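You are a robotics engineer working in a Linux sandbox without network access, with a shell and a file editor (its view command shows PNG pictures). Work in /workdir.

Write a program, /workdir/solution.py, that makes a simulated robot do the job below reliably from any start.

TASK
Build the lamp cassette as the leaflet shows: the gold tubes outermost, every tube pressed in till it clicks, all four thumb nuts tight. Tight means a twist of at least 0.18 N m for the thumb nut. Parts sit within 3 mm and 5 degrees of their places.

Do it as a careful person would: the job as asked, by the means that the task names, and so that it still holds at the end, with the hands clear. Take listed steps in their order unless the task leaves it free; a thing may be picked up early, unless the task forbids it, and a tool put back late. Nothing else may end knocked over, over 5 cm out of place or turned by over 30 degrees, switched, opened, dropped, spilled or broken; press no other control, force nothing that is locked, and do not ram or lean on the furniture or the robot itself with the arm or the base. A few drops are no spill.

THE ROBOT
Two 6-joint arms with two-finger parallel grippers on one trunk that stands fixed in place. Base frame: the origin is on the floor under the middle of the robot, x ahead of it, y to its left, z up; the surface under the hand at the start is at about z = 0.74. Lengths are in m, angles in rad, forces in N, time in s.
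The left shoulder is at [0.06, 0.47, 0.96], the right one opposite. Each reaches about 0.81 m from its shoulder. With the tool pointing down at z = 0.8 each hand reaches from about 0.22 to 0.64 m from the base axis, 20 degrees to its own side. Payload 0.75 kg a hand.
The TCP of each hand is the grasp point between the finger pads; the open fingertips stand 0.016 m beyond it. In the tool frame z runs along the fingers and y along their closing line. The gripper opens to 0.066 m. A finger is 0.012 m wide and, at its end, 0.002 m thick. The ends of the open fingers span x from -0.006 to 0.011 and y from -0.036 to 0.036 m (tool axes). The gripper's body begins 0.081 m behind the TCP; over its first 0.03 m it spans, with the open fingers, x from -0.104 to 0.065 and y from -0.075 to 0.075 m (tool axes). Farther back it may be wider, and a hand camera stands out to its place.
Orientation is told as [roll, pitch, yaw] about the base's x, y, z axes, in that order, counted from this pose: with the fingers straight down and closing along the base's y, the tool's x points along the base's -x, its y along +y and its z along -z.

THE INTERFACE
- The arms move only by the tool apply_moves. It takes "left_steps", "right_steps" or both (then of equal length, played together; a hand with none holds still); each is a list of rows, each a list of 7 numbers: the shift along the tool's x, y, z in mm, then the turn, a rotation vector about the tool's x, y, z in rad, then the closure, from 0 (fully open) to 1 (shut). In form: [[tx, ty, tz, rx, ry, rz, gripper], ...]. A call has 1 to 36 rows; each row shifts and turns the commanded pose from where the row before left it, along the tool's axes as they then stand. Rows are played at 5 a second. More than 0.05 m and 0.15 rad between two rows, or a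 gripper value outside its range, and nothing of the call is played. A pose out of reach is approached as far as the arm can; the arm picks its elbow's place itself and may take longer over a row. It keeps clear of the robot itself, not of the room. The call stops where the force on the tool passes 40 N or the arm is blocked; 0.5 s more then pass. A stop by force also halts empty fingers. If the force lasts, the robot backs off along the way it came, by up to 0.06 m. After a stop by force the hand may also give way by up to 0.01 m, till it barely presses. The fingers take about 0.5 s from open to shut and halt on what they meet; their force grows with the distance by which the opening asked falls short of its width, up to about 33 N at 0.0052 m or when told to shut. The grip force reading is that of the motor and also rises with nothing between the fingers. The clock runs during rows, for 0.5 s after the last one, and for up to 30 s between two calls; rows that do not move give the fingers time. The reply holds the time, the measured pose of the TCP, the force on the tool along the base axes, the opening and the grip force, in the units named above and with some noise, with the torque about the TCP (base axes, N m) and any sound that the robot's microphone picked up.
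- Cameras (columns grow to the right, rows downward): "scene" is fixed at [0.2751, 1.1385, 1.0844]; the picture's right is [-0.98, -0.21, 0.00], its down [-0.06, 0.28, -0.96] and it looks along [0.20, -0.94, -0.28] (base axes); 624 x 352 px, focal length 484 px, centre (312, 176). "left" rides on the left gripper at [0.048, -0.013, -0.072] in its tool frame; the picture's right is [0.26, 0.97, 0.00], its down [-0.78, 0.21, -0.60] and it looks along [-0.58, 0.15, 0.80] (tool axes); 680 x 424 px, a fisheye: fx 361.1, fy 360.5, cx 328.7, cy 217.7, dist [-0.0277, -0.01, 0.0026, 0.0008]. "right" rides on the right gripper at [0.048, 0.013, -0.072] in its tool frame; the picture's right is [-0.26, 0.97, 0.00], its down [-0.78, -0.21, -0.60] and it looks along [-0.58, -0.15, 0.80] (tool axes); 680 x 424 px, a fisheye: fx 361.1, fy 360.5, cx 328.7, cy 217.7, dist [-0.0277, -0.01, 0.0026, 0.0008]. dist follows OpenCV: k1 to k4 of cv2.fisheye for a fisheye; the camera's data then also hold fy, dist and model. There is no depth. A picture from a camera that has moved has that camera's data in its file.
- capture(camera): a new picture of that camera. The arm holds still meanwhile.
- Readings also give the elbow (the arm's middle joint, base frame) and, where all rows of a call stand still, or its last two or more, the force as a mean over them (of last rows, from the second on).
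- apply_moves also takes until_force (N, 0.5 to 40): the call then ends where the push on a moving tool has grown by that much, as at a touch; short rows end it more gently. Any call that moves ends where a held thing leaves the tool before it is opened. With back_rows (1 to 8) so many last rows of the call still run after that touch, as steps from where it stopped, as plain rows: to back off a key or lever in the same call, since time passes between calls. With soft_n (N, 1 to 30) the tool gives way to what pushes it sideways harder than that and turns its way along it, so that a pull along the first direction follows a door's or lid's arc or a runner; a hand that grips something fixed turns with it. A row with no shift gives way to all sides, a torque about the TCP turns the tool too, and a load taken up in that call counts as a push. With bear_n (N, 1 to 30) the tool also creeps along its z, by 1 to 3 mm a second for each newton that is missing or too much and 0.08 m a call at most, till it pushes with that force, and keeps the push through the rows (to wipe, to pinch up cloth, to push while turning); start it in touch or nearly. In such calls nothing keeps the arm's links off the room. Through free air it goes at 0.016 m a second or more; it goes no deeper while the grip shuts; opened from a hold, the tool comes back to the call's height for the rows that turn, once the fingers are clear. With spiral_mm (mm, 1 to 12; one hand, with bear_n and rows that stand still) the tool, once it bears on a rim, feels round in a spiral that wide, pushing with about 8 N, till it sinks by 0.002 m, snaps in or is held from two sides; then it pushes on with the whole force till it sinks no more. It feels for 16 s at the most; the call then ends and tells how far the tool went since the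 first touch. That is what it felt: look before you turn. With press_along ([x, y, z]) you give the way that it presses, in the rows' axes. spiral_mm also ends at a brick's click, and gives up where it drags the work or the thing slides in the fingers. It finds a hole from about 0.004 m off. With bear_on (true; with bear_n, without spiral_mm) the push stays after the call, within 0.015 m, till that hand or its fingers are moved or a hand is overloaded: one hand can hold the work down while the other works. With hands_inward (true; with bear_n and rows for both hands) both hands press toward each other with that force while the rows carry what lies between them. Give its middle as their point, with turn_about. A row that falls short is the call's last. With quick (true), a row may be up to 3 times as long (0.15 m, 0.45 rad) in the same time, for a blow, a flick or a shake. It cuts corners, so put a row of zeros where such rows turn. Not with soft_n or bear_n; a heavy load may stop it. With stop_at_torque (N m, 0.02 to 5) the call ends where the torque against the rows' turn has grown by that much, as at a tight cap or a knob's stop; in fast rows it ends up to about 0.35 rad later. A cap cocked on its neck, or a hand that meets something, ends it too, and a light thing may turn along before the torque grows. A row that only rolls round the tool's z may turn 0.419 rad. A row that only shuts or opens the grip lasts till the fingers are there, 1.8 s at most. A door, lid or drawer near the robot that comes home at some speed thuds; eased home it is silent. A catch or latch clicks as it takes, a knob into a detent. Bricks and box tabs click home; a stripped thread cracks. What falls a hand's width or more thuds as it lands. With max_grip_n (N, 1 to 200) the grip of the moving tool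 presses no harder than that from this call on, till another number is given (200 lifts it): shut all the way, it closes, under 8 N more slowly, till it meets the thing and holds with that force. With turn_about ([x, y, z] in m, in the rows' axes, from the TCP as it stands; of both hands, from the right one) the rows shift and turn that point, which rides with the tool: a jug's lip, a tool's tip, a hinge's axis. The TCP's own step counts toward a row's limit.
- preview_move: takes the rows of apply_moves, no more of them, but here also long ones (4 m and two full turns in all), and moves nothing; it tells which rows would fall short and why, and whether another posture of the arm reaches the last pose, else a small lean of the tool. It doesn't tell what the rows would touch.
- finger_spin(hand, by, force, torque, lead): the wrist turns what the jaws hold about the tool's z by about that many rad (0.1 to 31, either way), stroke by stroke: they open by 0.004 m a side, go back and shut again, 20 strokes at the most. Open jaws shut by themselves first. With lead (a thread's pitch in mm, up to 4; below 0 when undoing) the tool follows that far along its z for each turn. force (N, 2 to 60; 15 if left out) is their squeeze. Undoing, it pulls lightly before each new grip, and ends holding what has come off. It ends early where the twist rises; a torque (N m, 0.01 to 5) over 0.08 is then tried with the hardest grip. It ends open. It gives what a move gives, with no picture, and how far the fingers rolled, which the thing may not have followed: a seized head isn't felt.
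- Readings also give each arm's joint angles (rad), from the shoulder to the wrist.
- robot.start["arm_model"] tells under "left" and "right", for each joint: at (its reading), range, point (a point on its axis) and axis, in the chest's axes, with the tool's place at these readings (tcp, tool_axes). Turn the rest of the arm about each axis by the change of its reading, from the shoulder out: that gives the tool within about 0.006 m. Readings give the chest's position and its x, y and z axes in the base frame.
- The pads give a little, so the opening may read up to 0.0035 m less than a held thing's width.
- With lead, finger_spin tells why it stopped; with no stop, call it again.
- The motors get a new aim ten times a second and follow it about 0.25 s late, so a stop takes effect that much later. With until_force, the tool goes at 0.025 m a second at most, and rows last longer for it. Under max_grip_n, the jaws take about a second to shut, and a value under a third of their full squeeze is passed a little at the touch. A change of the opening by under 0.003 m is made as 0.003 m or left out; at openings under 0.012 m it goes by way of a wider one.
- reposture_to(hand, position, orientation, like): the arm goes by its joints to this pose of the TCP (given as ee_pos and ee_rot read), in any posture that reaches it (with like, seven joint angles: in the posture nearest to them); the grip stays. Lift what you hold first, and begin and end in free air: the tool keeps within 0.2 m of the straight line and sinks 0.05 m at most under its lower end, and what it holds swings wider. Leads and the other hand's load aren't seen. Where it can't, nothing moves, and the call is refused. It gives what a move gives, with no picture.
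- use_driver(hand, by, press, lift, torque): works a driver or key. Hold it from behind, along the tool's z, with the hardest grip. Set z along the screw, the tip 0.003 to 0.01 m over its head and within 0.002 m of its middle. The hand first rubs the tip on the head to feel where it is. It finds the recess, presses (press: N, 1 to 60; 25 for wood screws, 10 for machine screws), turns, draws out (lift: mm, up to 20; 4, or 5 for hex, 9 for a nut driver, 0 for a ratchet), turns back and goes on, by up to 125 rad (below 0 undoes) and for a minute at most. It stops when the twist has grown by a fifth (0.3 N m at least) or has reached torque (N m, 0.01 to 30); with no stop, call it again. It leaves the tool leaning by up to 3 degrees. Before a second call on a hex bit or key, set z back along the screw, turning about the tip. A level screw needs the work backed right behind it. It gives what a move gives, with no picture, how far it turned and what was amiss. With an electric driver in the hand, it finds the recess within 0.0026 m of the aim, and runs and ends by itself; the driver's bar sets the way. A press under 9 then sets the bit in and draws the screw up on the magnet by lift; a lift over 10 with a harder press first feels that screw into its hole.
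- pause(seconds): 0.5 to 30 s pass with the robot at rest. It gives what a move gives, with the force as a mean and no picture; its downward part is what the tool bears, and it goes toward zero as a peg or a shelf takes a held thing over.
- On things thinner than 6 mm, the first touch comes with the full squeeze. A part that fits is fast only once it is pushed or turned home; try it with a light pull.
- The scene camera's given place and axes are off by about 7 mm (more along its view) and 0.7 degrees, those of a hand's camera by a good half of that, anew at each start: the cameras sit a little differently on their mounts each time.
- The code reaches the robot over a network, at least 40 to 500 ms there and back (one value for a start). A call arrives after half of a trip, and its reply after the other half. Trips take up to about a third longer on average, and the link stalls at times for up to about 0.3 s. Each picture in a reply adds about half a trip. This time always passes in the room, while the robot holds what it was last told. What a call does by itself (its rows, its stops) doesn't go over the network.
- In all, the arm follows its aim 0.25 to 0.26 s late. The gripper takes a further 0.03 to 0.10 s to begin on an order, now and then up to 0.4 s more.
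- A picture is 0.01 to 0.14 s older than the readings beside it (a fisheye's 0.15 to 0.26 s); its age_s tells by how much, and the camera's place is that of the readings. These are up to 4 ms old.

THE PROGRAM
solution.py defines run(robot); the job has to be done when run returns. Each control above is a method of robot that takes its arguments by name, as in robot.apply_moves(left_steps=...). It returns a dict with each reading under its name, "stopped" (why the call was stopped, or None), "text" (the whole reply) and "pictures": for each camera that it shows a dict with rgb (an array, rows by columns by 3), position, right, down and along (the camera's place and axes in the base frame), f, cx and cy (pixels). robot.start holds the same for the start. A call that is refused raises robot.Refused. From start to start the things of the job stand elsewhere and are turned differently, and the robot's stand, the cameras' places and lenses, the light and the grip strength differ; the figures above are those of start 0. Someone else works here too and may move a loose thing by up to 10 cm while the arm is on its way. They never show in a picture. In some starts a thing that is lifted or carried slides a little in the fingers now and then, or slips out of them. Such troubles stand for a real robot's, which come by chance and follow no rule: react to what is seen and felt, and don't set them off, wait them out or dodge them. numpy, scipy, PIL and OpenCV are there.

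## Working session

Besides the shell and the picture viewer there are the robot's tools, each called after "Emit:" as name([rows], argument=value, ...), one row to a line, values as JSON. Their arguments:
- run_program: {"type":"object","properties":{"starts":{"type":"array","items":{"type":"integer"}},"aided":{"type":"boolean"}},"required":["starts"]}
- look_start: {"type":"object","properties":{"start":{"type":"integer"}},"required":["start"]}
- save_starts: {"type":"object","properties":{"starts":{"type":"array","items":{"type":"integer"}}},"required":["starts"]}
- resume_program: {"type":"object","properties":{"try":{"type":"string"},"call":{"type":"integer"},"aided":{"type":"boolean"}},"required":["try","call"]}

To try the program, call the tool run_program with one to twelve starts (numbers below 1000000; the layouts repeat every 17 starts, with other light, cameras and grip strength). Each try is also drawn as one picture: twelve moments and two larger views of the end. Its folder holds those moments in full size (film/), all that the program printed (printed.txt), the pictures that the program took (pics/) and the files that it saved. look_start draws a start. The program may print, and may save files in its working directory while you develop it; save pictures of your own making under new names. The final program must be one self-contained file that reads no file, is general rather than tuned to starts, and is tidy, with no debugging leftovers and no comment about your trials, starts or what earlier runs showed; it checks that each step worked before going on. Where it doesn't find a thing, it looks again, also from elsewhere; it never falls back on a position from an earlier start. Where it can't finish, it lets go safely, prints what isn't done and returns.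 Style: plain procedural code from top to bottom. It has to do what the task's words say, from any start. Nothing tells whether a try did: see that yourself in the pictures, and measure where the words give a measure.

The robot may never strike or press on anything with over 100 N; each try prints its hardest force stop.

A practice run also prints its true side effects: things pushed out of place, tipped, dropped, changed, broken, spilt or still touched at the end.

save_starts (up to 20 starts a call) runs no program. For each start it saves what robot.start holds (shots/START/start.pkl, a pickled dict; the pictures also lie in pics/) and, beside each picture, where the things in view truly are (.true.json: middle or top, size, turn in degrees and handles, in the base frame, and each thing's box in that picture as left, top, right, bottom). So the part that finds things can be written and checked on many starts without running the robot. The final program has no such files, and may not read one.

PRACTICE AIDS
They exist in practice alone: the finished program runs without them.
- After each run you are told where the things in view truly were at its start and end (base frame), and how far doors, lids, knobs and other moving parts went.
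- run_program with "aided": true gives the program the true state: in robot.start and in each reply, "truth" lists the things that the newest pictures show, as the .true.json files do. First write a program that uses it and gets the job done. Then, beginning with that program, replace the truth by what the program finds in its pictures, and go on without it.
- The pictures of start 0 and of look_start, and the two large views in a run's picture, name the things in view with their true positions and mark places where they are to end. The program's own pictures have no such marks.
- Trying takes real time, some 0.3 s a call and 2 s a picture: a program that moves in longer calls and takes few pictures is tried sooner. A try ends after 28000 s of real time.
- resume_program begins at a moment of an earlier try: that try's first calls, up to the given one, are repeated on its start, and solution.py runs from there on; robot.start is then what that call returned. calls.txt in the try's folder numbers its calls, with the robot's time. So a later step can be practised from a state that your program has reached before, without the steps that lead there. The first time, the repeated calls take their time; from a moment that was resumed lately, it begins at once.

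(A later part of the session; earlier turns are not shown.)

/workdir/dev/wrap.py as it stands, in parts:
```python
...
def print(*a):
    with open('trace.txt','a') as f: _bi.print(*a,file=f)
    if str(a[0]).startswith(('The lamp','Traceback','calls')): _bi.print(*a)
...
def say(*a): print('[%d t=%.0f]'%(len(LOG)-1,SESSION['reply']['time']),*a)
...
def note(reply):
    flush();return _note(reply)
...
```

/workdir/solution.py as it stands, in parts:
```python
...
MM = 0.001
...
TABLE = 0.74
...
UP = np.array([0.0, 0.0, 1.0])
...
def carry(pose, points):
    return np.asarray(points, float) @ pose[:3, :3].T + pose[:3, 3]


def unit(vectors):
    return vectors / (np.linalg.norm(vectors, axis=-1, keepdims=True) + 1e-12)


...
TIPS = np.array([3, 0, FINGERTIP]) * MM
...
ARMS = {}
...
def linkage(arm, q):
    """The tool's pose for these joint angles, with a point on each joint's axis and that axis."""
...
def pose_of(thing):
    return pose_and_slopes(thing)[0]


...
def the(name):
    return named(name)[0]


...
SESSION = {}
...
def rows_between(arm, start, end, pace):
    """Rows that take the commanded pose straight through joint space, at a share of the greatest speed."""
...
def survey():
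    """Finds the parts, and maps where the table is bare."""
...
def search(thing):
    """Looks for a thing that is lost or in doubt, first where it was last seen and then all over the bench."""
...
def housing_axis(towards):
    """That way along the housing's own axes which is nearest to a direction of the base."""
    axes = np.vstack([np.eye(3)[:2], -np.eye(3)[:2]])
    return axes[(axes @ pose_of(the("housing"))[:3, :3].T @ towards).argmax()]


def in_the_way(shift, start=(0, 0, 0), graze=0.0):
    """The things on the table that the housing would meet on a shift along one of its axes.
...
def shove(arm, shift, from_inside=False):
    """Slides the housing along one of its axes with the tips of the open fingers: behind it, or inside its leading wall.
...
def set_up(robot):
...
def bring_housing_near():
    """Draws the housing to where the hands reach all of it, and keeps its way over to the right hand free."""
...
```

View /workdir/runs/046_start131/film.png

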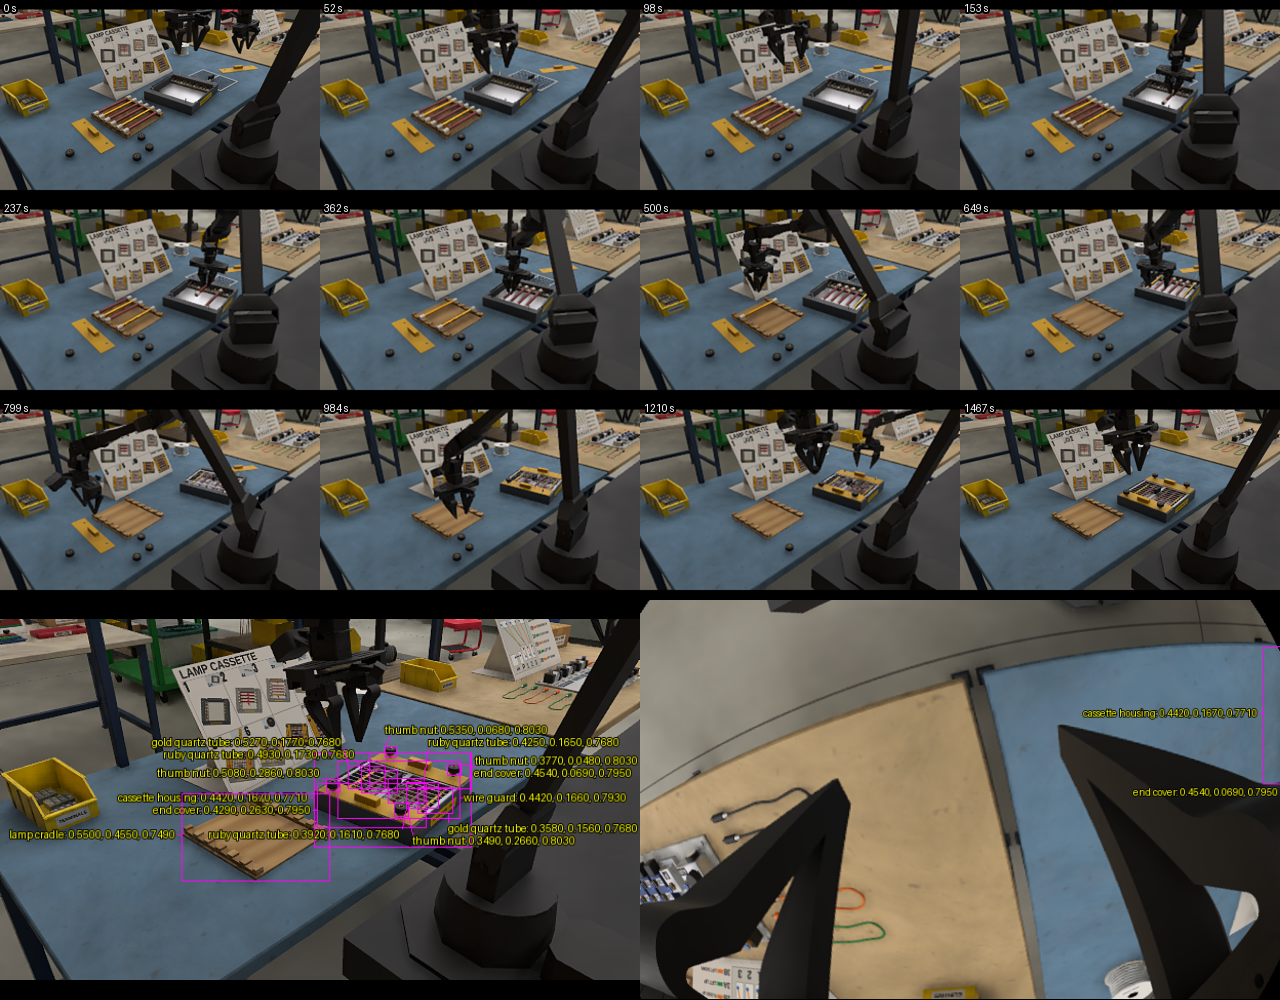

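```bash
cd /workdir; grep -E "^   <(1215|1219)>" runs/046_start131/trace.txt | tr '|' '\n' | cut -c1-60 | awk '{printf "%s |", $0} END{print ""}' | cut -c1-2500; cat dev/ov.py; python3 dev/ov.py 046_start131 v/a.png 1215 1219
```

```text
   <1215> finger 0.95 [-0.  0.  0.]  | housing0 0.66 [-0.2 -3.1  1.6]  | housing0 0.66 [-0.5 -3.   2.1]  | housing0 0.63 [ 3.5 -9.1 -4.3]  | housing0 0.63 [-2.7  5.2  3.7]  | housing0 0.31 [  3.2 -11.4  -0.8]  | housing0 0.31 [ 3.8 -4.5 -4.6]  | housing0 0.66 [ 6.4 -1.6 -1.7]  | housing0 0.64 [10.4 -7.7 -8.2]  | housing0 0.63 [ 4.2  6.6 -0.3]  | housing0 0.31 [18.3 -6.6 -0.4]  | housing0 0.30 [18.4  3.  -5.1]  | housing0 0.63 [-6.4 -3.4  3.5]  | housing0 0.36 [-8.1  0.4  2. ]  | housing0 0.63 [-9.4  3.8  7.7]  | housing0 0.28 [-15.7  -8.3   1.7]  | housing0 0.31 [-11.9  -6.7  -5.7]  | nut10 0.21 [-0.3  0.1 -0.7] |   <1219> finger 0.98 [-0. -0.  0.]  | housing0 0.63 [-0.2  1.1 -0.6]  | housing0 0.64 [ 0.1  1.1 -1.3]  | housing0 0.64 [  4.9 -16.3   0.8]  | housing0 0.64 [-5.7 16.   0.5]  | housing0 0.32 [  5.1 -14.6  -0.8]  | housing0 0.31 [ 1.6 -2.6 -1.6]  | housing0 0.64 [14.7  4.9  0.8]  | housing0 0.64 [ 20.  -11.2   0.9]  | housing0 0.64 [ 9.4 21.   0.6]  | housing0 0.32 [20.1 -9.6 -0.5]  | housing0 0.31 [16.6  2.5 -1.4]  | housing0 0.64 [-15.   -4.   -1.2]  | housing0 0.64 [-10.2 -21.3   0.9]  | housing0 0.63 [-20.6  10.9   0.2]  | housing0 0.32 [-10.  -19.7  -0.8]  | housing0 0.31 [-13.2  -5.   -4.5]  | nut10 0.16 [-0.1 -0.  -0.2] |
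# ov.py run out idx... : overlay the logged estimates on logged pictures
exec(open('/workdir/dev/core.py').read())
run,out=sys.argv[1:3];idx=[int(a) for a in sys.argv[3:]]
G=pickle.load(open(f'runs/{run}/log.pkl','rb'));S,a,t=pickle.load(open(f'runs/{run}/snap.pkl','rb'));ims=[];ARMS.update(a)
for i in idx:
    i=max(k for k in S if k<=i);e=G[i];cam=e[2][1]['camera'];arm=ARMS[cam];s=S[i];arm['width']=s['width'][cam];n=len(s['x']);FILTER.update(x=s['x'].copy(),P=np.eye(n)*1e-9)
    v=make_view(arm,e[1]['pictures'][cam]);FILTER['x']=s['x'].copy();THINGS[:]=t
    for th,(n,p) in zip(THINGS,s['T']): th.update(parent=None,base=p);FILTER['x'][th['slot']]=0
    im=canvas(v,float(os.environ.get('SC',1.25)))
    for th in THINGS:
        if os.environ.get('RAW') or th['base'] is None: continue
        try: px,nr,st,sl=expected_edges(v,[th],5)
        except Exception: continue
        if len(px): pl,sc=edge_candidates(v,px,nr,st,4);dots(im,v,px,agreement(pl,sc,np.zeros(len(px)),1.0).max(1))
    im=im[::-1,::-1].copy();cv2.putText(im,str(i),(5,20),0,0.7,(0,255,255),2);ims.append(im)
sheet(ims,min(len(ims),int(os.environ.get('COLS',2))),out,False)
```

View /workdir/v/a.png

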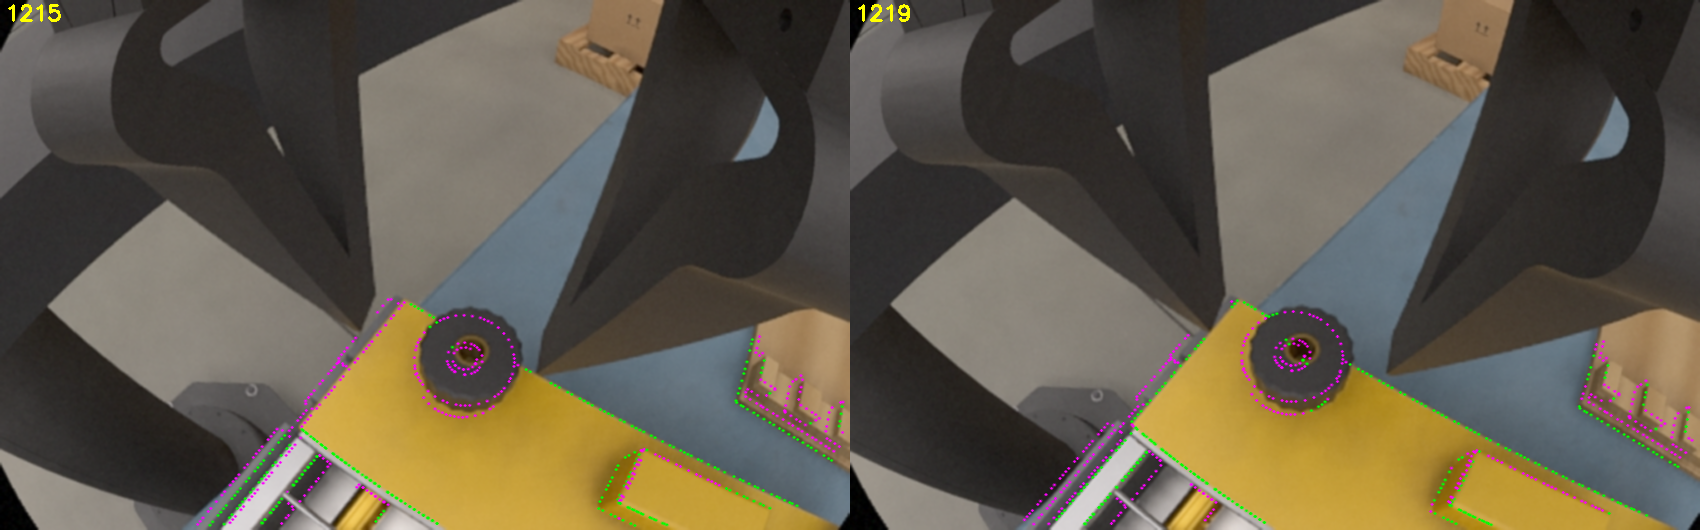

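```bash
cd /workdir; for s in 120 127 131 139 145 146 147; do echo "== $s"; grep -E "stroke|shove|apply_moves\]|reposture_to\]" runs/046_start$s/trace.txt | grep -v -i -E "click|snap|twist|torque" | sed -e 's/np.float64//; s/array//' | cut -c1-170 | head -44; done
```

```text
== 120
[73 t=120] stroke left True [17.1, 1.6, 1.9] tips z 26.9 lean 27
[82 t=140] stroke left True [11.2, 5.9, 0.7] tips z 26.5 lean 27
[86 t=146] shove [0.   0.11 0.  ] -> (([422.12, 100.42]), (85.90134557447283)) true ([0.423, 0.108, 0.771], -93.0, 0)
[441 t=541] stroke left True [2.6, 21.0, 5.1] tips z 21.1 lean 21
[449 t=554] stroke left True [0.0, 18.1, 4.6] tips z 20.8 lean 21
[457 t=565] shove [-0.12 -0.   -0.  ] -> (([418.86,  -9.68]), (87.60913871356004)) true ([0.422, -0.007, 0.771], -92.0, 0)
   [842 t=1021 apply_moves] stopped in row 18 (right hand): the force on the tool passed its limit at 40 N (the readings are from after the stop); the commanded pose is n
[842 t=1021] stroke right False [3.7, 1.9, -0.8] tips z 20.7 lean 19
[850 t=1035] stroke right True [0.1, -24.2, 5.2] tips z 16.1 lean 24
[858 t=1050] stroke right True [-1.3, -21.6, 4.5] tips z 18.6 lean 21
[866 t=1066] stroke right True [0.9, -18.4, 6.7] tips z 23.1 lean 21
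[870 t=1072] shove [0.12 0.   0.  ] -> (([430.7 , 106.49]), (87.76387943483496)) true ([0.435, 0.111, 0.771], -92.0, 0)
[1176 t=1522] stroke left True [3.7, 17.8, 5.2] tips z 24.0 lean 22
   [1184 t=1534 apply_moves] stopped in row 13 (left hand): the force on the tool passed its limit at 44 N (the readings are from after the stop); the commanded pose is n
[1184 t=1534] stroke left False [-5.2, 3.4, -0.4] tips z 30.6 lean 18
[1192 t=1547] stroke left True [-1.2, 22.6, 6.3] tips z 22.0 lean 22
[1201 t=1563] shove [-0.14 -0.   -0.  ] -> (([429.95, -21.5 ]), (89.5743815397325)) true ([0.435, -0.015, 0.771], -90.0, 0)
== 127
[100 t=140] stroke left True [20.1, 1.1, 2.2] tips z 25.9 lean 29
[108 t=151] shove [-0.   -0.08 -0.  ] -> (([369.77,  82.36]), (-83.5350414683377)) true ([0.375, 0.084, 0.771], -83.0, 0)
   [584 t=608 apply_moves] stopped in row 10 (left hand): the force on the tool passed its limit at 47 N (the readings are from after the stop); the commanded pose is now
[584 t=608] stroke left False [-0.6, -0.8, -2.1] tips z 28.6 lean 16
   [592 t=618 apply_moves] stopped in row 9 (left hand): the force on the tool passed its limit at 46 N (the readings are from after the stop); the commanded pose is now 
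[592 t=618] stroke left False [-2.8, 1.4, -0.6] tips z 28.3 lean 17
   [600 t=628 apply_moves] stopped in row 9 (left hand): the force on the tool passed its limit at 46 N (the readings are from after the stop); the commanded pose is now 
[600 t=628] stroke left False [1.0, -0.6, -0.6] tips z 28.1 lean 17
   [608 t=638 apply_moves] stopped in row 9 (left hand): the force on the tool passed its limit at 46 N (the readings are from after the stop); the commanded pose is now 
[608 t=638] stroke left False [2.5, -1.2, -0.8] tips z 28.8 lean 17
   [616 t=648 apply_moves] stopped in row 9 (left hand): the force on the tool passed its limit at 46 N (the readings are from after the stop); the commanded pose is now 
[616 t=648] stroke left False [0.3, 0.2, 0.9] tips z 28.6 lean 17
   [624 t=658 apply_moves] stopped in row 9 (left hand): the force on the tool passed its limit at 44 N (the readings are from after the stop); the commanded pose is now 
[624 t=658] stroke left False [0.3, 0.8, 2.5] tips z 28.5 lean 17
[628 t=662] shove [0.07 0.   0.  ] -> (([375.84,  63.45]), (-83.69326844622589)) true ([0.379, 0.061, 0.771], -83.0, 0)
   [635 t=672 apply_moves] stopped in row 9 (left hand): the force on the tool passed its limit at 47 N (the readings are from after the stop); the commanded pose is now 
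[635 t=672] stroke left False [-3.1, 2.2, 0.9] tips z 28.1 lean 17
   [643 t=682 apply_moves] stopped in row 9 (left hand): the force on the tool passed its limit at 45 N (the readings are from after the stop); the commanded pose is now 
[643 t=682] stroke left False [1.1, -0.1, 0.4] tips z 28.1 lean 17
   [651 t=692 apply_moves] stopped in row 10 (left hand): the force on the tool passed its limit at 46 N (the readings are from after the stop); the commanded pose is now
[651 t=692] stroke left False [-4.4, 2.6, -0.9] tips z 28.8 lean 18
[659 t=704] stroke left True [-5.9, 20.7, 5.7] tips z 19.1 lean 22
[663 t=710] shove [0.06 0.   0.  ] -> (([383.55,  10.44]), (-83.68372359394016)) true ([0.387, 0.008, 0.771], -83.0, 0)
[958 t=1044] stroke right True [6.0, -21.3, 5.8] tips z 20.0 lean 23
[966 t=1060] stroke right True [6.0, -16.3, 4.0] tips z 20.7 lean 22
[974 t=1073] shove [-0.1 -0.  -0. ] -> (([374.  , 105.04]), (-83.93337190227568)) true ([0.381, 0.102, 0.771], -84.0, 0)
[1292 t=1510] stroke left True [0.1, 19.8, 6.9] tips z 20.8 lean 24
[1300 t=1522] stroke left True [-1.5, 19.7, 6.5] tips z 21.2 lean 22
[1308 t=1533] stroke left True [-1.9, 21.3, 4.8] tips z 21.3 lean 20
[1316 t=1543] stroke left True [-1.0, 19.9, 6.6] tips z 22.2 lean 20
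[1325 t=1558] shove [0.1 0.  0. ] -> (([385.89,   7.74]), (-82.09756560792806)) true ([0.393, 0.006, 0.771], -82.0, 0)
== 131
[46 t=76] stroke left True [17.5, 4.1, 2.3] tips z 25.9 lean 30
[54 t=88] stroke left True [13.4, 5.2, 2.8] tips z 25.4 lean 27
[58 t=94] shove [-0.   -0.09 -0.  ] -> (([424.87, 157.78]), (-77.30147023096747)) true ([0.429, 0.153, 0.771], -77.0, 0)
   [584 t=609 apply_moves] stopped in row 13 (left hand): the force on the tool passed its limit at 44 N (the readings are from after the stop); the commanded pose is now
[584 t=609] stroke left False [1.9, 1.5, 2.2] tips z 30.2 lean 18
   [592 t=620 apply_moves] stopped in row 13 (left hand): the force on the tool passed its limit at 46 N (the readings are from after the stop); the commanded pose is now
[592 t=620] stroke left False [-0.2, 0.3, 0.9] tips z 29.7 lean 17
[600 t=633] stroke left True [-9.0, 21.3, 5.7] tips z 19.9 lean 23
   [608 t=644 apply_moves] stopped in row 14 (left hand): the force on the tool passed its limit at 43 N (the readings are from after the stop); the commanded pose is now
[608 t=644] stroke left False [-2.5, 1.0, 0.0] tips z 30.4 lean 18
   [616 t=654 apply_moves] stopped in row 10 (left hand): the force on the tool passed its limit at 43 N (the readings are from after the stop); the commanded pose is now
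[616 t=654] stroke left False [-5.2, 2.1, -1.0] tips z 29.2 lean 16
   [624 t=665 apply_moves] stopped in row 12 (left hand): the force on the tool passed its limit at 41 N (the readings are from after the stop); the commanded pose is now
[624 t=665] stroke left False [-2.1, 0.9, -0.4] tips z 30.3 lean 18
[628 t=671] shove [0.17 0.   0.  ] -> (([453.1 ,  47.15]), (-76.67034537443973)) true ([0.458, 0.041, 0.771], -77.0, 0)
   [635 t=682 apply_moves] stopped in row 12 (left hand): the force on the tool passed its limit at 43 N (the readings are from after the stop); the commanded pose is now
[635 t=682] stroke left False [2.4, -0.6, 0.5] tips z 30.1 lean 19
[643 t=694] stroke left True [-3.9, 16.9, 6.1] tips z 24.3 lean 23
[647 t=700] shove [0.04 0.   0.  ] -> (([463.5 ,   9.89]), (-76.62347789144246)) true ([0.469, 0.004, 0.771], -77.0, 0)
   [957 t=1060 apply_moves] stopped in row 22 (right hand): the arm was blocked (hand on something outside); the commanded pose is now the measured one
[957 t=1060] stroke right False [-9.5, -5.3, -0.3] tips z 22.1 lean 24
   [965 t=1073 apply_moves] stopped in row 23 (right hand): the arm was blocked (hand on something outside); the commanded pose is now the measured one
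[965 t=1073] stroke right False [0.6, 1.2, -0.4] tips z 20.7 lean 24
   [973 t=1086 apply_moves] stopped in row 22 (right hand): the arm was blocked (hand on something outside); the commanded pose is now the measured one
[973 t=1086] stroke right False [-1.2, 0.0, -0.7] tips z 19.5 lean 24
   [981 t=1100 apply_moves] stopped in row 23 (right hand): the arm was blocked (hand on something outside); the commanded pose is now the measured one
[981 t=1100] stroke right False [4.9, 2.7, -1.6] tips z 22.5 lean 25
   [989 t=1113 apply_moves] stopped in row 23 (right hand): the arm was blocked (hand on something outside); the commanded pose is now the measured one
[989 t=1113] stroke right False [0.5, 0.2, -0.4] tips z 24.0 lean 25
   [997 t=1126 apply_moves] stopped in row 22 (right hand): the arm was blocked (hand on something outside); the commanded pose is now the measured one
[997 t=1126] stroke right False [-3.4, -2.5, -0.5] tips z 21.5 lean 24
[1001 t=1132] shove [-0.12 -0.   -0.  ] -> (([457.29,  25.76]), (-77.88554413781979)) true ([0.464, 0.023, 0.771], -78.0, 0)
   [1008 t=1146 apply_moves] stopped in row 22 (right hand): the arm was blocked (hand on something outside); the commanded pose is now the measured one
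[1008 t=1146] stroke right False [-1.3, -1.5, -0.4] tips z 18.9 lean 24
   [1016 t=1159 apply_moves] stopped in row 22 (right hand): the arm was blocked (hand on something outside); the commanded pose is now the measured one
[1016 t=1159] stroke right False [-4.9, -3.1, -0.1] tips z 22.8 lean 25
   [1024 t=1172 apply_moves] stopped in row 23 (right hand): the arm was blocked (hand on something outside); the commanded pose is now the measured one
[1024 t=1172] stroke right False [-8.6, -5.6, 1.1] tips z 19.2 lean 25
   [1032 t=1186 apply_moves] stopped in row 24 (right hand): the arm was blocked (hand on something outside); the commanded pose is now the measured one
[1032 t=1186] stroke right False [-6.9, -5.6, 0.2] tips z 19.8 lean 26
   [1040 t=1204 apply_moves] stopped in row 23 (right hand): the arm was blocked (hand on something outside); the commanded pose is now the measured one
[1040 t=1204] stroke right False [-6.9, -4.3, -0.1] tips z 20.9 lean 26
[1048 t=1217] stroke right True [9.2, -27.7, 5.1] tips z 22.7 lean 27
[1052 t=1226] shove [-0.1 -0.  -0. ] -> (([446.54,  90.72]), (-81.00967851352026)) true ([0.453, 0.089, 0.771], -82.0, 0)
== 139
[46 t=91] stroke left True [14.0, 5.9, 2.4] tips z 25.7 lean 31
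[54 t=104] stroke left True [13.0, 6.2, 1.9] tips z 24.5 lean 27
[58 t=111] shove [-0.   -0.08 -0.  ] -> (([381.56, 104.33]), (-88.01463221250958)) true ([0.375, 0.098, 0.771], -88.0, 0)
   [442 t=584 apply_moves] stopped in row 16 (left hand): the force on the tool passed its limit at 40 N (the readings are from after the stop); the commanded pose is now
[442 t=584] stroke left False [-0.1, -1.5, -0.4] tips z 21.4 lean 18
[450 t=598] stroke left True [-7.8, 24.5, 4.7] tips z 16.3 lean 22
[458 t=610] shove [0.09 0.   0.  ] -> (([385.36,  24.73]), (-86.7477063733605)) true ([0.379, 0.017, 0.771], -87.0, 0)
[872 t=1153] stroke right True [-3.2, -26.2, 4.5] tips z 18.3 lean 23
[880 t=1165] shove [-0.07 -0.   -0.  ] -> (([382.61,  92.51]), (-86.59231287119582)) true ([0.379, 0.083, 0.771], -87.0, 0)
   [1193 t=1672 apply_moves] stopped in row 11 (left hand): the force on the tool passed its limit at 49 N (the readings are from after the stop); the commanded pose is n
[1193 t=1672] stroke left False [-3.3, 0.9, -1.3] tips z 27.7 lean 17
[1201 t=1687] stroke left True [1.4, 22.4, 5.4] tips z 19.5 lean 24
[1209 t=1700] stroke left True [0.9, 20.7, 5.6] tips z 20.4 lean 20
[1217 t=1713] stroke left True [-0.3, 19.7, 6.0] tips z 22.6 lean 19
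[1226 t=1730] shove [0.09 0.   0.  ] -> (([391.35,   2.09]), (-85.511933946496)) true ([0.384, -0.004, 0.771], -86.0, 0)
== 145
[73 t=125] stroke left True [20.4, -1.7, 1.6] tips z 35.4 lean 26
[81 t=139] stroke left True [18.9, 3.4, 2.0] tips z 39.1 lean 29
[89 t=151] stroke left True [14.1, 2.3, 2.3] tips z 33.6 lean 26
[93 t=158] shove [-0.14 -0.   -0.  ] -> (([369.47, 117.35]), (0.5239049639757557)) true ([0.374, 0.117, 0.771], 0.0, 0)
[454 t=616] stroke left True [-1.5, 20.2, 6.2] tips z 22.4 lean 22
[462 t=630] stroke left True [-3.0, 24.1, 7.0] tips z 20.8 lean 22
[470 t=641] shove [-0.   -0.12 -0.  ] -> (([376.06,   4.96]), (1.7081686112975036)) true ([0.379, 0.002, 0.771], 2.0, 0)
   [521 t=721 apply_moves] stopped in row 14 (right hand): the force on the tool passed its limit at 40 N (the readings are from after the stop); the commanded pose is no
[521 t=721] stroke right False [-4.0, -3.3, -0.6] tips z 22.1 lean 18
[529 t=735] stroke right True [1.8, -17.8, 4.3] tips z 22.9 lean 22
[533 t=742] shove [0.   0.06 0.  ] -> (([378.79,  56.97]), (2.3405734508369975)) true ([0.381, 0.056, 0.771], 2.0, 0)
[1112 t=1595] stroke left True [1.7, 16.4, 7.1] tips z 22.9 lean 25
[1120 t=1609] stroke left True [0.0, 19.1, 7.8] tips z 21.9 lean 22
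[1129 t=1625] shove [-0.  -0.1 -0. ] -> (([380.97, -40.08]), (3.950422122050985)) true ([0.385, -0.042, 0.771], 3.0, 0)
== 146
[46 t=83] stroke left True [19.8, 0.5, 1.6] tips z 26.0 lean 23
[54 t=95] shove [-0.   -0.06 -0.  ] -> (([430.23,  89.52]), (-88.16966212331184)) true ([0.426, 0.095, 0.771], -88.0, 0)
   [404 t=527 apply_moves] stopped in row 11 (left hand): the force on the tool passed its limit at 40 N (the readings are from after the stop); the commanded pose is now
[404 t=527] stroke left False [1.2, -1.1, 0.7] tips z 27.2 lean 17
   [412 t=540 apply_moves] stopped in row 15 (left hand): the force on the tool passed its limit at 40 N (the readings are from after the stop); the commanded pose is now
[412 t=540] stroke left False [-3.4, 0.5, -1.2] tips z 29.1 lean 18
   [420 t=552 apply_moves] stopped in row 13 (left hand): the force on the tool passed its limit at 40 N (the readings are from after the stop); the commanded pose is now
[420 t=552] stroke left False [-4.3, 3.3, 0.6] tips z 27.7 lean 18
[428 t=566] stroke left True [-2.4, 27.1, 5.8] tips z 17.2 lean 21
[436 t=578] shove [0.09 0.   0.  ] -> (([438.34,   6.55]), (-87.33432044810804)) true ([0.434, 0.008, 0.771], -87.0, 0)
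[745 t=1000] stroke right True [-0.9, -21.0, 5.3] tips z 21.8 lean 23
[753 t=1014] stroke right True [-0.6, -22.4, 5.5] tips z 17.7 lean 21
[761 t=1027] stroke right True [3.4, -16.2, 4.6] tips z 23.1 lean 20
[765 t=1034] shove [-0.1 -0.  -0. ] -> (([437.48, 104.02]), (-88.29531009624736)) true ([0.435, 0.105, 0.771], -88.0, 0)
   [1101 t=1550 apply_moves] stopped in row 11 (left hand): the force on the tool passed its limit at 47 N (the readings are from after the stop); the commanded pose is n
[1101 t=1550] stroke left False [-3.4, 2.8, -0.5] tips z 28.9 lean 17
[1109 t=1565] stroke left True [-3.2, 20.6, 6.3] tips z 21.5 lean 23
[1117 t=1580] stroke left True [0.1, 20.7, 5.6] tips z 20.1 lean 25
[1125 t=1593] stroke left True [1.3, 15.4, 5.7] tips z 24.6 lean 21
[1130 t=1605] shove [0.17 0.   0.  ] -> (([453.73, -57.91]), (-84.86086071170016)) true ([0.449, -0.056, 0.771], -84.0, 0)
== 147
[46 t=83] stroke left True [17.5, -6.6, 1.6] tips z 34.9 lean 29
[54 t=100] stroke left True [11.1, 0.2, 2.3] tips z 32.7 lean 30
[58 t=106] shove [-0.11 -0.   -0.  ] -> (([379.12,  84.41]), (-18.217182722702145)) true ([0.381, 0.084, 0.771], -18.0, 0)
[415 t=493] stroke left True [6.7, 18.7, 4.3] tips z 25.0 lean 25
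[419 t=501] shove [-0.   -0.07 -0.  ] -> (([357.03,  22.62]), (-18.277364307658363)) true ([0.356, 0.02, 0.771], -18.0, 0)
   [574 t=700 apply_moves] stopped in row 8 (right hand): the force on the tool passed its limit at 49 N (the readings are from after the stop); the commanded pose is now
[574 t=700] stroke right False [0.2, -0.2, -1.4] tips z 26.3 lean 14
   [582 t=711 apply_moves] stopped in row 8 (right hand): the force on the tool passed its limit at 49 N (the readings are from after the stop); the commanded pose is now
[582 t=711] stroke right False [-1.0, -0.8, -1.6] tips z 26.1 lean 14
   [590 t=721 apply_moves] stopped in row 8 (right hand): the force on the tool passed its limit at 49 N (the readings are from after the stop); the commanded pose is now
[590 t=721] stroke right False [0.3, 0.0, -2.1] tips z 25.7 lean 15
[598 t=733] stroke right True [-11.1, -25.4, 4.6] tips z 16.3 lean 26
[606 t=744] stroke right True [-4.7, -16.2, 6.3] tips z 22.7 lean 21
[610 t=750] shove [0.   0.06 0.  ] -> (([378.06,  70.43]), (-19.38471443497395)) true ([0.38, 0.073, 0.771], -19.0, 0)
[1107 t=1439] stroke left True [7.9, 20.3, 4.0] tips z 25.8 lean 25
[1115 t=1450] stroke left True [11.9, 18.0, 3.9] tips z 26.2 lean 25
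[1123 t=1466] shove [-0.   -0.03 -0.  ] -> (([372.45,  50.2 ]), (-18.534111212819077)) true ([0.373, 0.054, 0.771], -18.0, 0)
```

```bash
cd /workdir; sed -n '/^\[9[45][0-9] /,/^\[1052 /p' runs/046_start131/trace.txt | cut -c1-330 | head -40; SC=1.0 python3 dev/ov.py 046_start131 v/a.png 954 962 1001 1045
```

```text
[949 t=1042] take nut7 True width 25.1 in hand [-0.43 -0.11  0.89  0.17  1.63 -0.05]
   <954> housing0 0.77 [ 1.3  1.8 -0.1] | housing0 0.77 [ 1.3  1.8 -0.1]
   [957 t=1060 apply_moves] stopped in row 22 (right hand): the arm was blocked (hand on something outside); the commanded pose is now the measured one
[957 t=1060] stroke right False [-9.5, -5.3, -0.3] tips z 22.1 lean 24
   <962> housing0 0.76 [-1.5 -0.   0.4] | housing0 0.76 [-1.5  0.   0.4]
   [965 t=1073 apply_moves] stopped in row 23 (right hand): the arm was blocked (hand on something outside); the commanded pose is now the measured one
[965 t=1073] stroke right False [0.6, 1.2, -0.4] tips z 20.7 lean 24
   <970> housing0 0.77 [-2.1  0.3  1.1] | housing0 0.77 [-2.2  0.3  1.1]
   [973 t=1086 apply_moves] stopped in row 22 (right hand): the arm was blocked (hand on something outside); the commanded pose is now the measured one
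[973 t=1086] stroke right False [-1.2, 0.0, -0.7] tips z 19.5 lean 24
   <978> housing0 0.78 [-2.   0.1  1.1] | housing0 0.77 [-2.2  0.2  1.2]
   [981 t=1100 apply_moves] stopped in row 23 (right hand): the arm was blocked (hand on something outside); the commanded pose is now the measured one
[981 t=1100] stroke right False [4.9, 2.7, -1.6] tips z 22.5 lean 25
   <986> housing0 0.77 [-3.5  0.   1.5] | housing0 0.77 [-3.7  0.   1.6]
   [989 t=1113 apply_moves] stopped in row 23 (right hand): the arm was blocked (hand on something outside); the commanded pose is now the measured one
[989 t=1113] stroke right False [0.5, 0.2, -0.4] tips z 24.0 lean 25
   <994> housing0 0.76 [-3.6  0.   1.5] | housing0 0.76 [-3.7  0.   1.5]
   [997 t=1126 apply_moves] stopped in row 22 (right hand): the arm was blocked (hand on something outside); the commanded pose is now the measured one
[997 t=1126] stroke right False [-3.4, -2.5, -0.5] tips z 21.5 lean 24
   <1001> housing0 0.94 [-3.4 -4.  -3.2] | cradle1 0.67 [ 1.   0.6 -0.1] | cradle1 0.39 [-15.6   1.3  -6.7] | cradle1 0.68 [ -4.3   2.  -21.8] | cradle1 0.18 [  2.4   7.2 -24.8] | cradle1 0.11 [-11.   -1.2  -8.1] | cradle1 0.10 [ -2.9   4.6 -23. ] | cradle1 0.32 [-4.4 -4.3 31.1] | cradle1 0.20 [-2.2  1.5 27.2] | cradle1 0.67 [ 2
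[1001 t=1132] shove [-0.12 -0.   -0.  ] -> (array([457.29,  25.76]), np.float64(-77.88554413781979)) true ([0.464, 0.023, 0.771], -78.0, 0)
   <1005> housing0 0.75 [-3.7  0.   0. ] | housing0 0.75 [-3.9  0.   0. ]
   [1008 t=1146 apply_moves] stopped in row 22 (right hand): the arm was blocked (hand on something outside); the commanded pose is now the measured one
[1008 t=1146] stroke right False [-1.3, -1.5, -0.4] tips z 18.9 lean 24
   <1013> housing0 0.75 [-3.7 -0.1  1.5] | housing0 0.74 [-3.6 -0.1  1.5]
   [1016 t=1159 apply_moves] stopped in row 22 (right hand): the arm was blocked (hand on something outside); the commanded pose is now the measured one
[1016 t=1159] stroke right False [-4.9, -3.1, -0.1] tips z 22.8 lean 25
   <1021> housing0 0.74 [-3.3  0.   1.5] | housing0 0.74 [-3.3  0.   1.5]
   [1024 t=1172 apply_moves] stopped in row 23 (right hand): the arm was blocked (hand on something outside); the commanded pose is now the measured one
[1024 t=1172] stroke right False [-8.6, -5.6, 1.1] tips z 19.2 lean 25
   <1029> housing0 0.74 [-3.6  0.3  1.3] | housing0 0.74 [-3.6  0.2  1.3]
   [1032 t=1186 apply_moves] stopped in row 24 (right hand): the arm was blocked (hand on something outside); the commanded pose is now the measured one
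[1032 t=1186] stroke right False [-6.9, -5.6, 0.2] tips z 19.8 lean 26
   <1037> housing0 0.87 [ 2.  -0.3  1.4]
   [1040 t=1204 apply_moves] stopped in row 23 (right hand): the arm was blocked (hand on something outside); the commanded pose is now the measured one
[1040 t=1204] stroke right False [-6.9, -4.3, -0.1] tips z 20.9 lean 26
   <1045> housing0 0.86 [2.4 0.5 1.6]
[1048 t=1217] stroke right True [9.2, -27.7, 5.1] tips z 22.7 lean 27
   <1052> housing0 0.92 [-2.8 -1.5 -3.6] | cradle1 0.63 [ 0.1 -0.6 -0.2] | cradle1 0.65 [-23.6  -9.8 -17. ] | cradle1 0.12 [-3.9  2.3 13.1] | cradle1 0.19 [ 7.5  3.6 27.3] | cradle1 0.06 [ 2.1 -8.2 11.5] | cradle1 0.64 [ 1.8 -1.1 -1. ] | cradle1 0.64 [ -1.5 -11.7  -8.9] | cradle1 0.64 [4.9 9.4 6.9] | cradle1 0.45 [-0.3  4.5 -7.7
[1052 t=1226] shove [-0.1 -0.  -0. ] -> (array([446.54,  90.72]), np.float64(-81.00967851352026)) true ([0.453, 0.089, 0.771], -82.0, 0)
```

View /workdir/v/a.png

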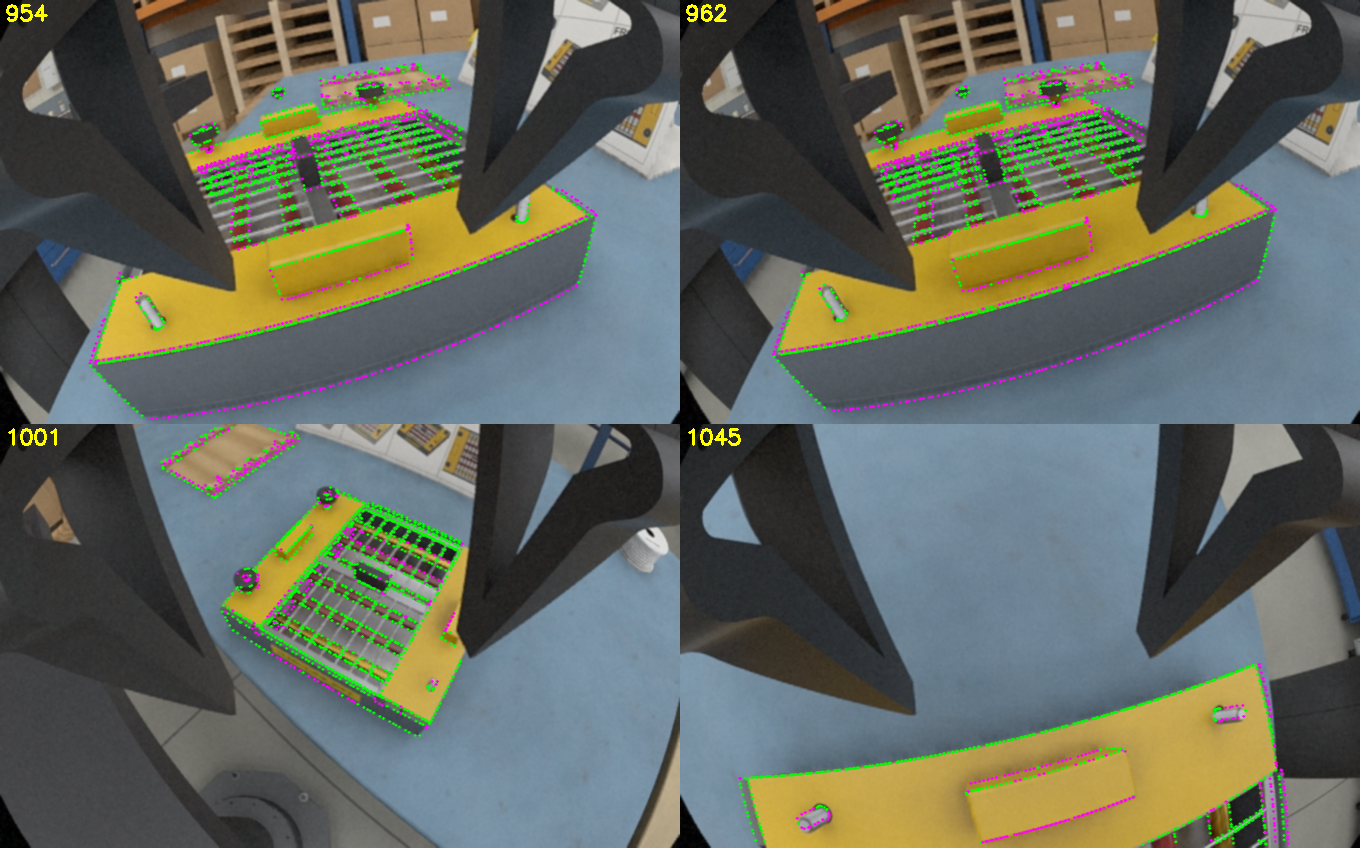

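```bash
cd /workdir; sed -n '/moving the housing/,/- tightening/p' src_bak5/i_handle.py | sed -n '1,8p;22,80p'; cat x/common.py | head -40; ls x | head -50; grep -h "stroke" runs/045_*/trace.txt | awk '{print $3,$4,$5,$NF}' | sort | uniq -c | sort -k4,4 -k5,5n | awk '{printf "%s %s %s %s; ", $1,$3,$4,$5} END{print ""}'
```

```text
# ---------------------------------------------------------------- moving the housing

SWEEP = 0.085
DRAG = 15.0


def sweep(arm, start, shift, lean, flip):
    """Tool poses that take the fingertips along a level line by the waist and the wrist.


def shove(arm, shift, from_inside=False):
    """Slides the housing along one of its axes with the tips of the open fingers: behind it, or inside its leading wall.
    The joints' aims allow for the drag, so that the soft arm pushes level and doesn't pin the housing down."""
    housing, way = the("housing"), unit(shift)
    goal = carry(pose_of(housing), shift)
    if from_inside:
        wall, top = (97, COVER_SEAT) if way[0] else (109, GUARD_SEAT)
        touch = (way * (wall - 6) + (top - 14) * UP) * MM
    else:
        touch = -way * (np.abs(way) @ housing["shape"]["high"] + 6 * MM) + 28 * MM * UP

    def distance():
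        return carry(inverse(pose_of(housing)), goal) @ way

    def stroke(style):
        pose = pose_of(housing)
        return sweep(arm, carry(pose, touch), pose[:3, :3] @ way * np.clip(distance() + 4 * MM, MM, SWEEP), *style)

    def effort(style):
        tools = stroke(style)
        return strain(arm, tools[0]) + strain(arm, tools[-1]) + crowding(arm, tools[0], OPENING, housing)

    park(other_arm(arm))
    for _ in range(6):
        if distance() < 10 * MM:
            break
        style = min([(lean * DEG, flip) for lean in (25, 22, 19) for flip in (1, -1)], key=effort)
        arm["grip"] = closure(0.063)
        travel(arm, raised(stroke(style)[0], 0.05))
        if not spot(look(arm), housing):
            break
        pose, tools = pose_of(housing), stroke(style)
        ahead = pose[:3, :3] @ way
        back = frame(-10 * MM * ahead)
        if distance() < 10 * MM or miss(arm, raised(tools[0], 0.05)) > 0.02:
            continue
        if arrive(arm, back @ tools[0]) and glide(arm, tools[0], 0.15):
            goals = [arm["q"] + readings_for(arm, tool) - readings_for(arm, tools[0]) for tool in tools[1:]]
            lead = bearing_aim(arm, DRAG * ahead + 3 * UP) * [1, 1, 0, 1, 1, 1]
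            play(arm, [aim + lead for aim in aims_along(arm, goals)], 1, 0.12)
            moved = (carry(seen_from(housing, arm), TIPS) - touch) @ way
            put(housing, None, pose @ frame(way * max(moved - 2 * MM, 0)), (5, 5, 0.2), (0.05, 0.05, 2))
            glide(arm, back @ pose_of(arm))
    look_towards(goal)


# ---------------------------------------------------------------- tightening
common.py
cover2.py
cover3.py
cover4.py
guard1.py
noise.py
nut1.py
nut2.py
nut3.py
nut4.py
p3a.txt
p3b.txt
push.py
push2.py
raw.py
repost.py
servo.py
survey.py
sv.py
trunk.py
trunk2.py
tube1.py
1 left False 17; 1 right False 18; 4 left False 18; 1 left True 19; 1 right True 19; 3 left True 20; 6 left True 21; 2 right True 22; 5 left True 22; 2 right True 23; 3 left True 23; 1 right True 24; 3 left True 24; 1 right True 25; 6 left True 25; 8 left True 26; 1 right True 27; 2 left True 27; 2 left True 28; 2 right True 28; 2 right True 29; 3 left True 29; 5 left True 30; 1 left True 31; 1 left True 35; 
```

```bash
cd /workdir; cat x/common.py | head -20; cat > x/push3.py <<'EOF'
def build():
    global play
    survey(); bring_housing_near()
    outer = play
    def chopped(arm, aims, rest=0, pace=1.0, **o):
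        if pace != 0.12: return outer(arm, aims, rest, pace, **o)
        rows = []
        for aim in aims:
            rows += rows_between(arm, arm["aim"], aim, pace); arm["aim"] = np.array(aim)
        p0 = carry(pose_of(arm), TIPS); ahead = unit((carry(linkage(arm, arm["aim"])[0], TIPS) - carry(linkage(arm, arm["q"])[0], TIPS)) * [1, 1, 0])
        q0 = arm["q"].copy(); say('STROKE', arm['name'], 'rows', len(rows), 'flip', np.sign(pose_of(arm)[:3, 0] @ ahead), 'q', q0)
        for i in range(0, len(rows), 2):
            r = note(SESSION["robot"].apply_moves(**{arm["name"] + "_steps": rows[i:i + 2]}))
            p = carry(pose_of(arm), TIPS); F = np.array(r[arm["name"] + "_ft_force"])
            print('      row %2d s %5.1f z %5.1f lean %4.1f F %5.1f side %5.1f up %5.1f dq %s' % (i + 2, (p - p0) @ ahead / MM, (p[2] - TABLE) / MM, np.degrees(np.arcsin(pose_of(arm)[:3, 2] @ ahead)), -F @ ahead, F @ np.cross(UP, ahead), F[2], (arm["q"] - q0) * 1000))
            if r["stopped"]:
                arm["aim"] = arm["q"]; return False
        return True
    play = chopped
    for hand, y in (("left", -1), ("right", 1)):
        search(the("housing"))
        shift = housing_axis([0, y, 0]) * 0.07
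        while in_the_way(shift) and np.linalg.norm(shift) > 0.03: shift *= 0.9
        shove(ARMS[hand], shift)
def run(robot):
    set_up(robot); build()
EOF
: > /tmp/empty.py; cat src/[a-z]_*.py x/push3.py dev/wrap.py > solution.py; python3 -m py_compile solution.py
```

```text
(no output)
```

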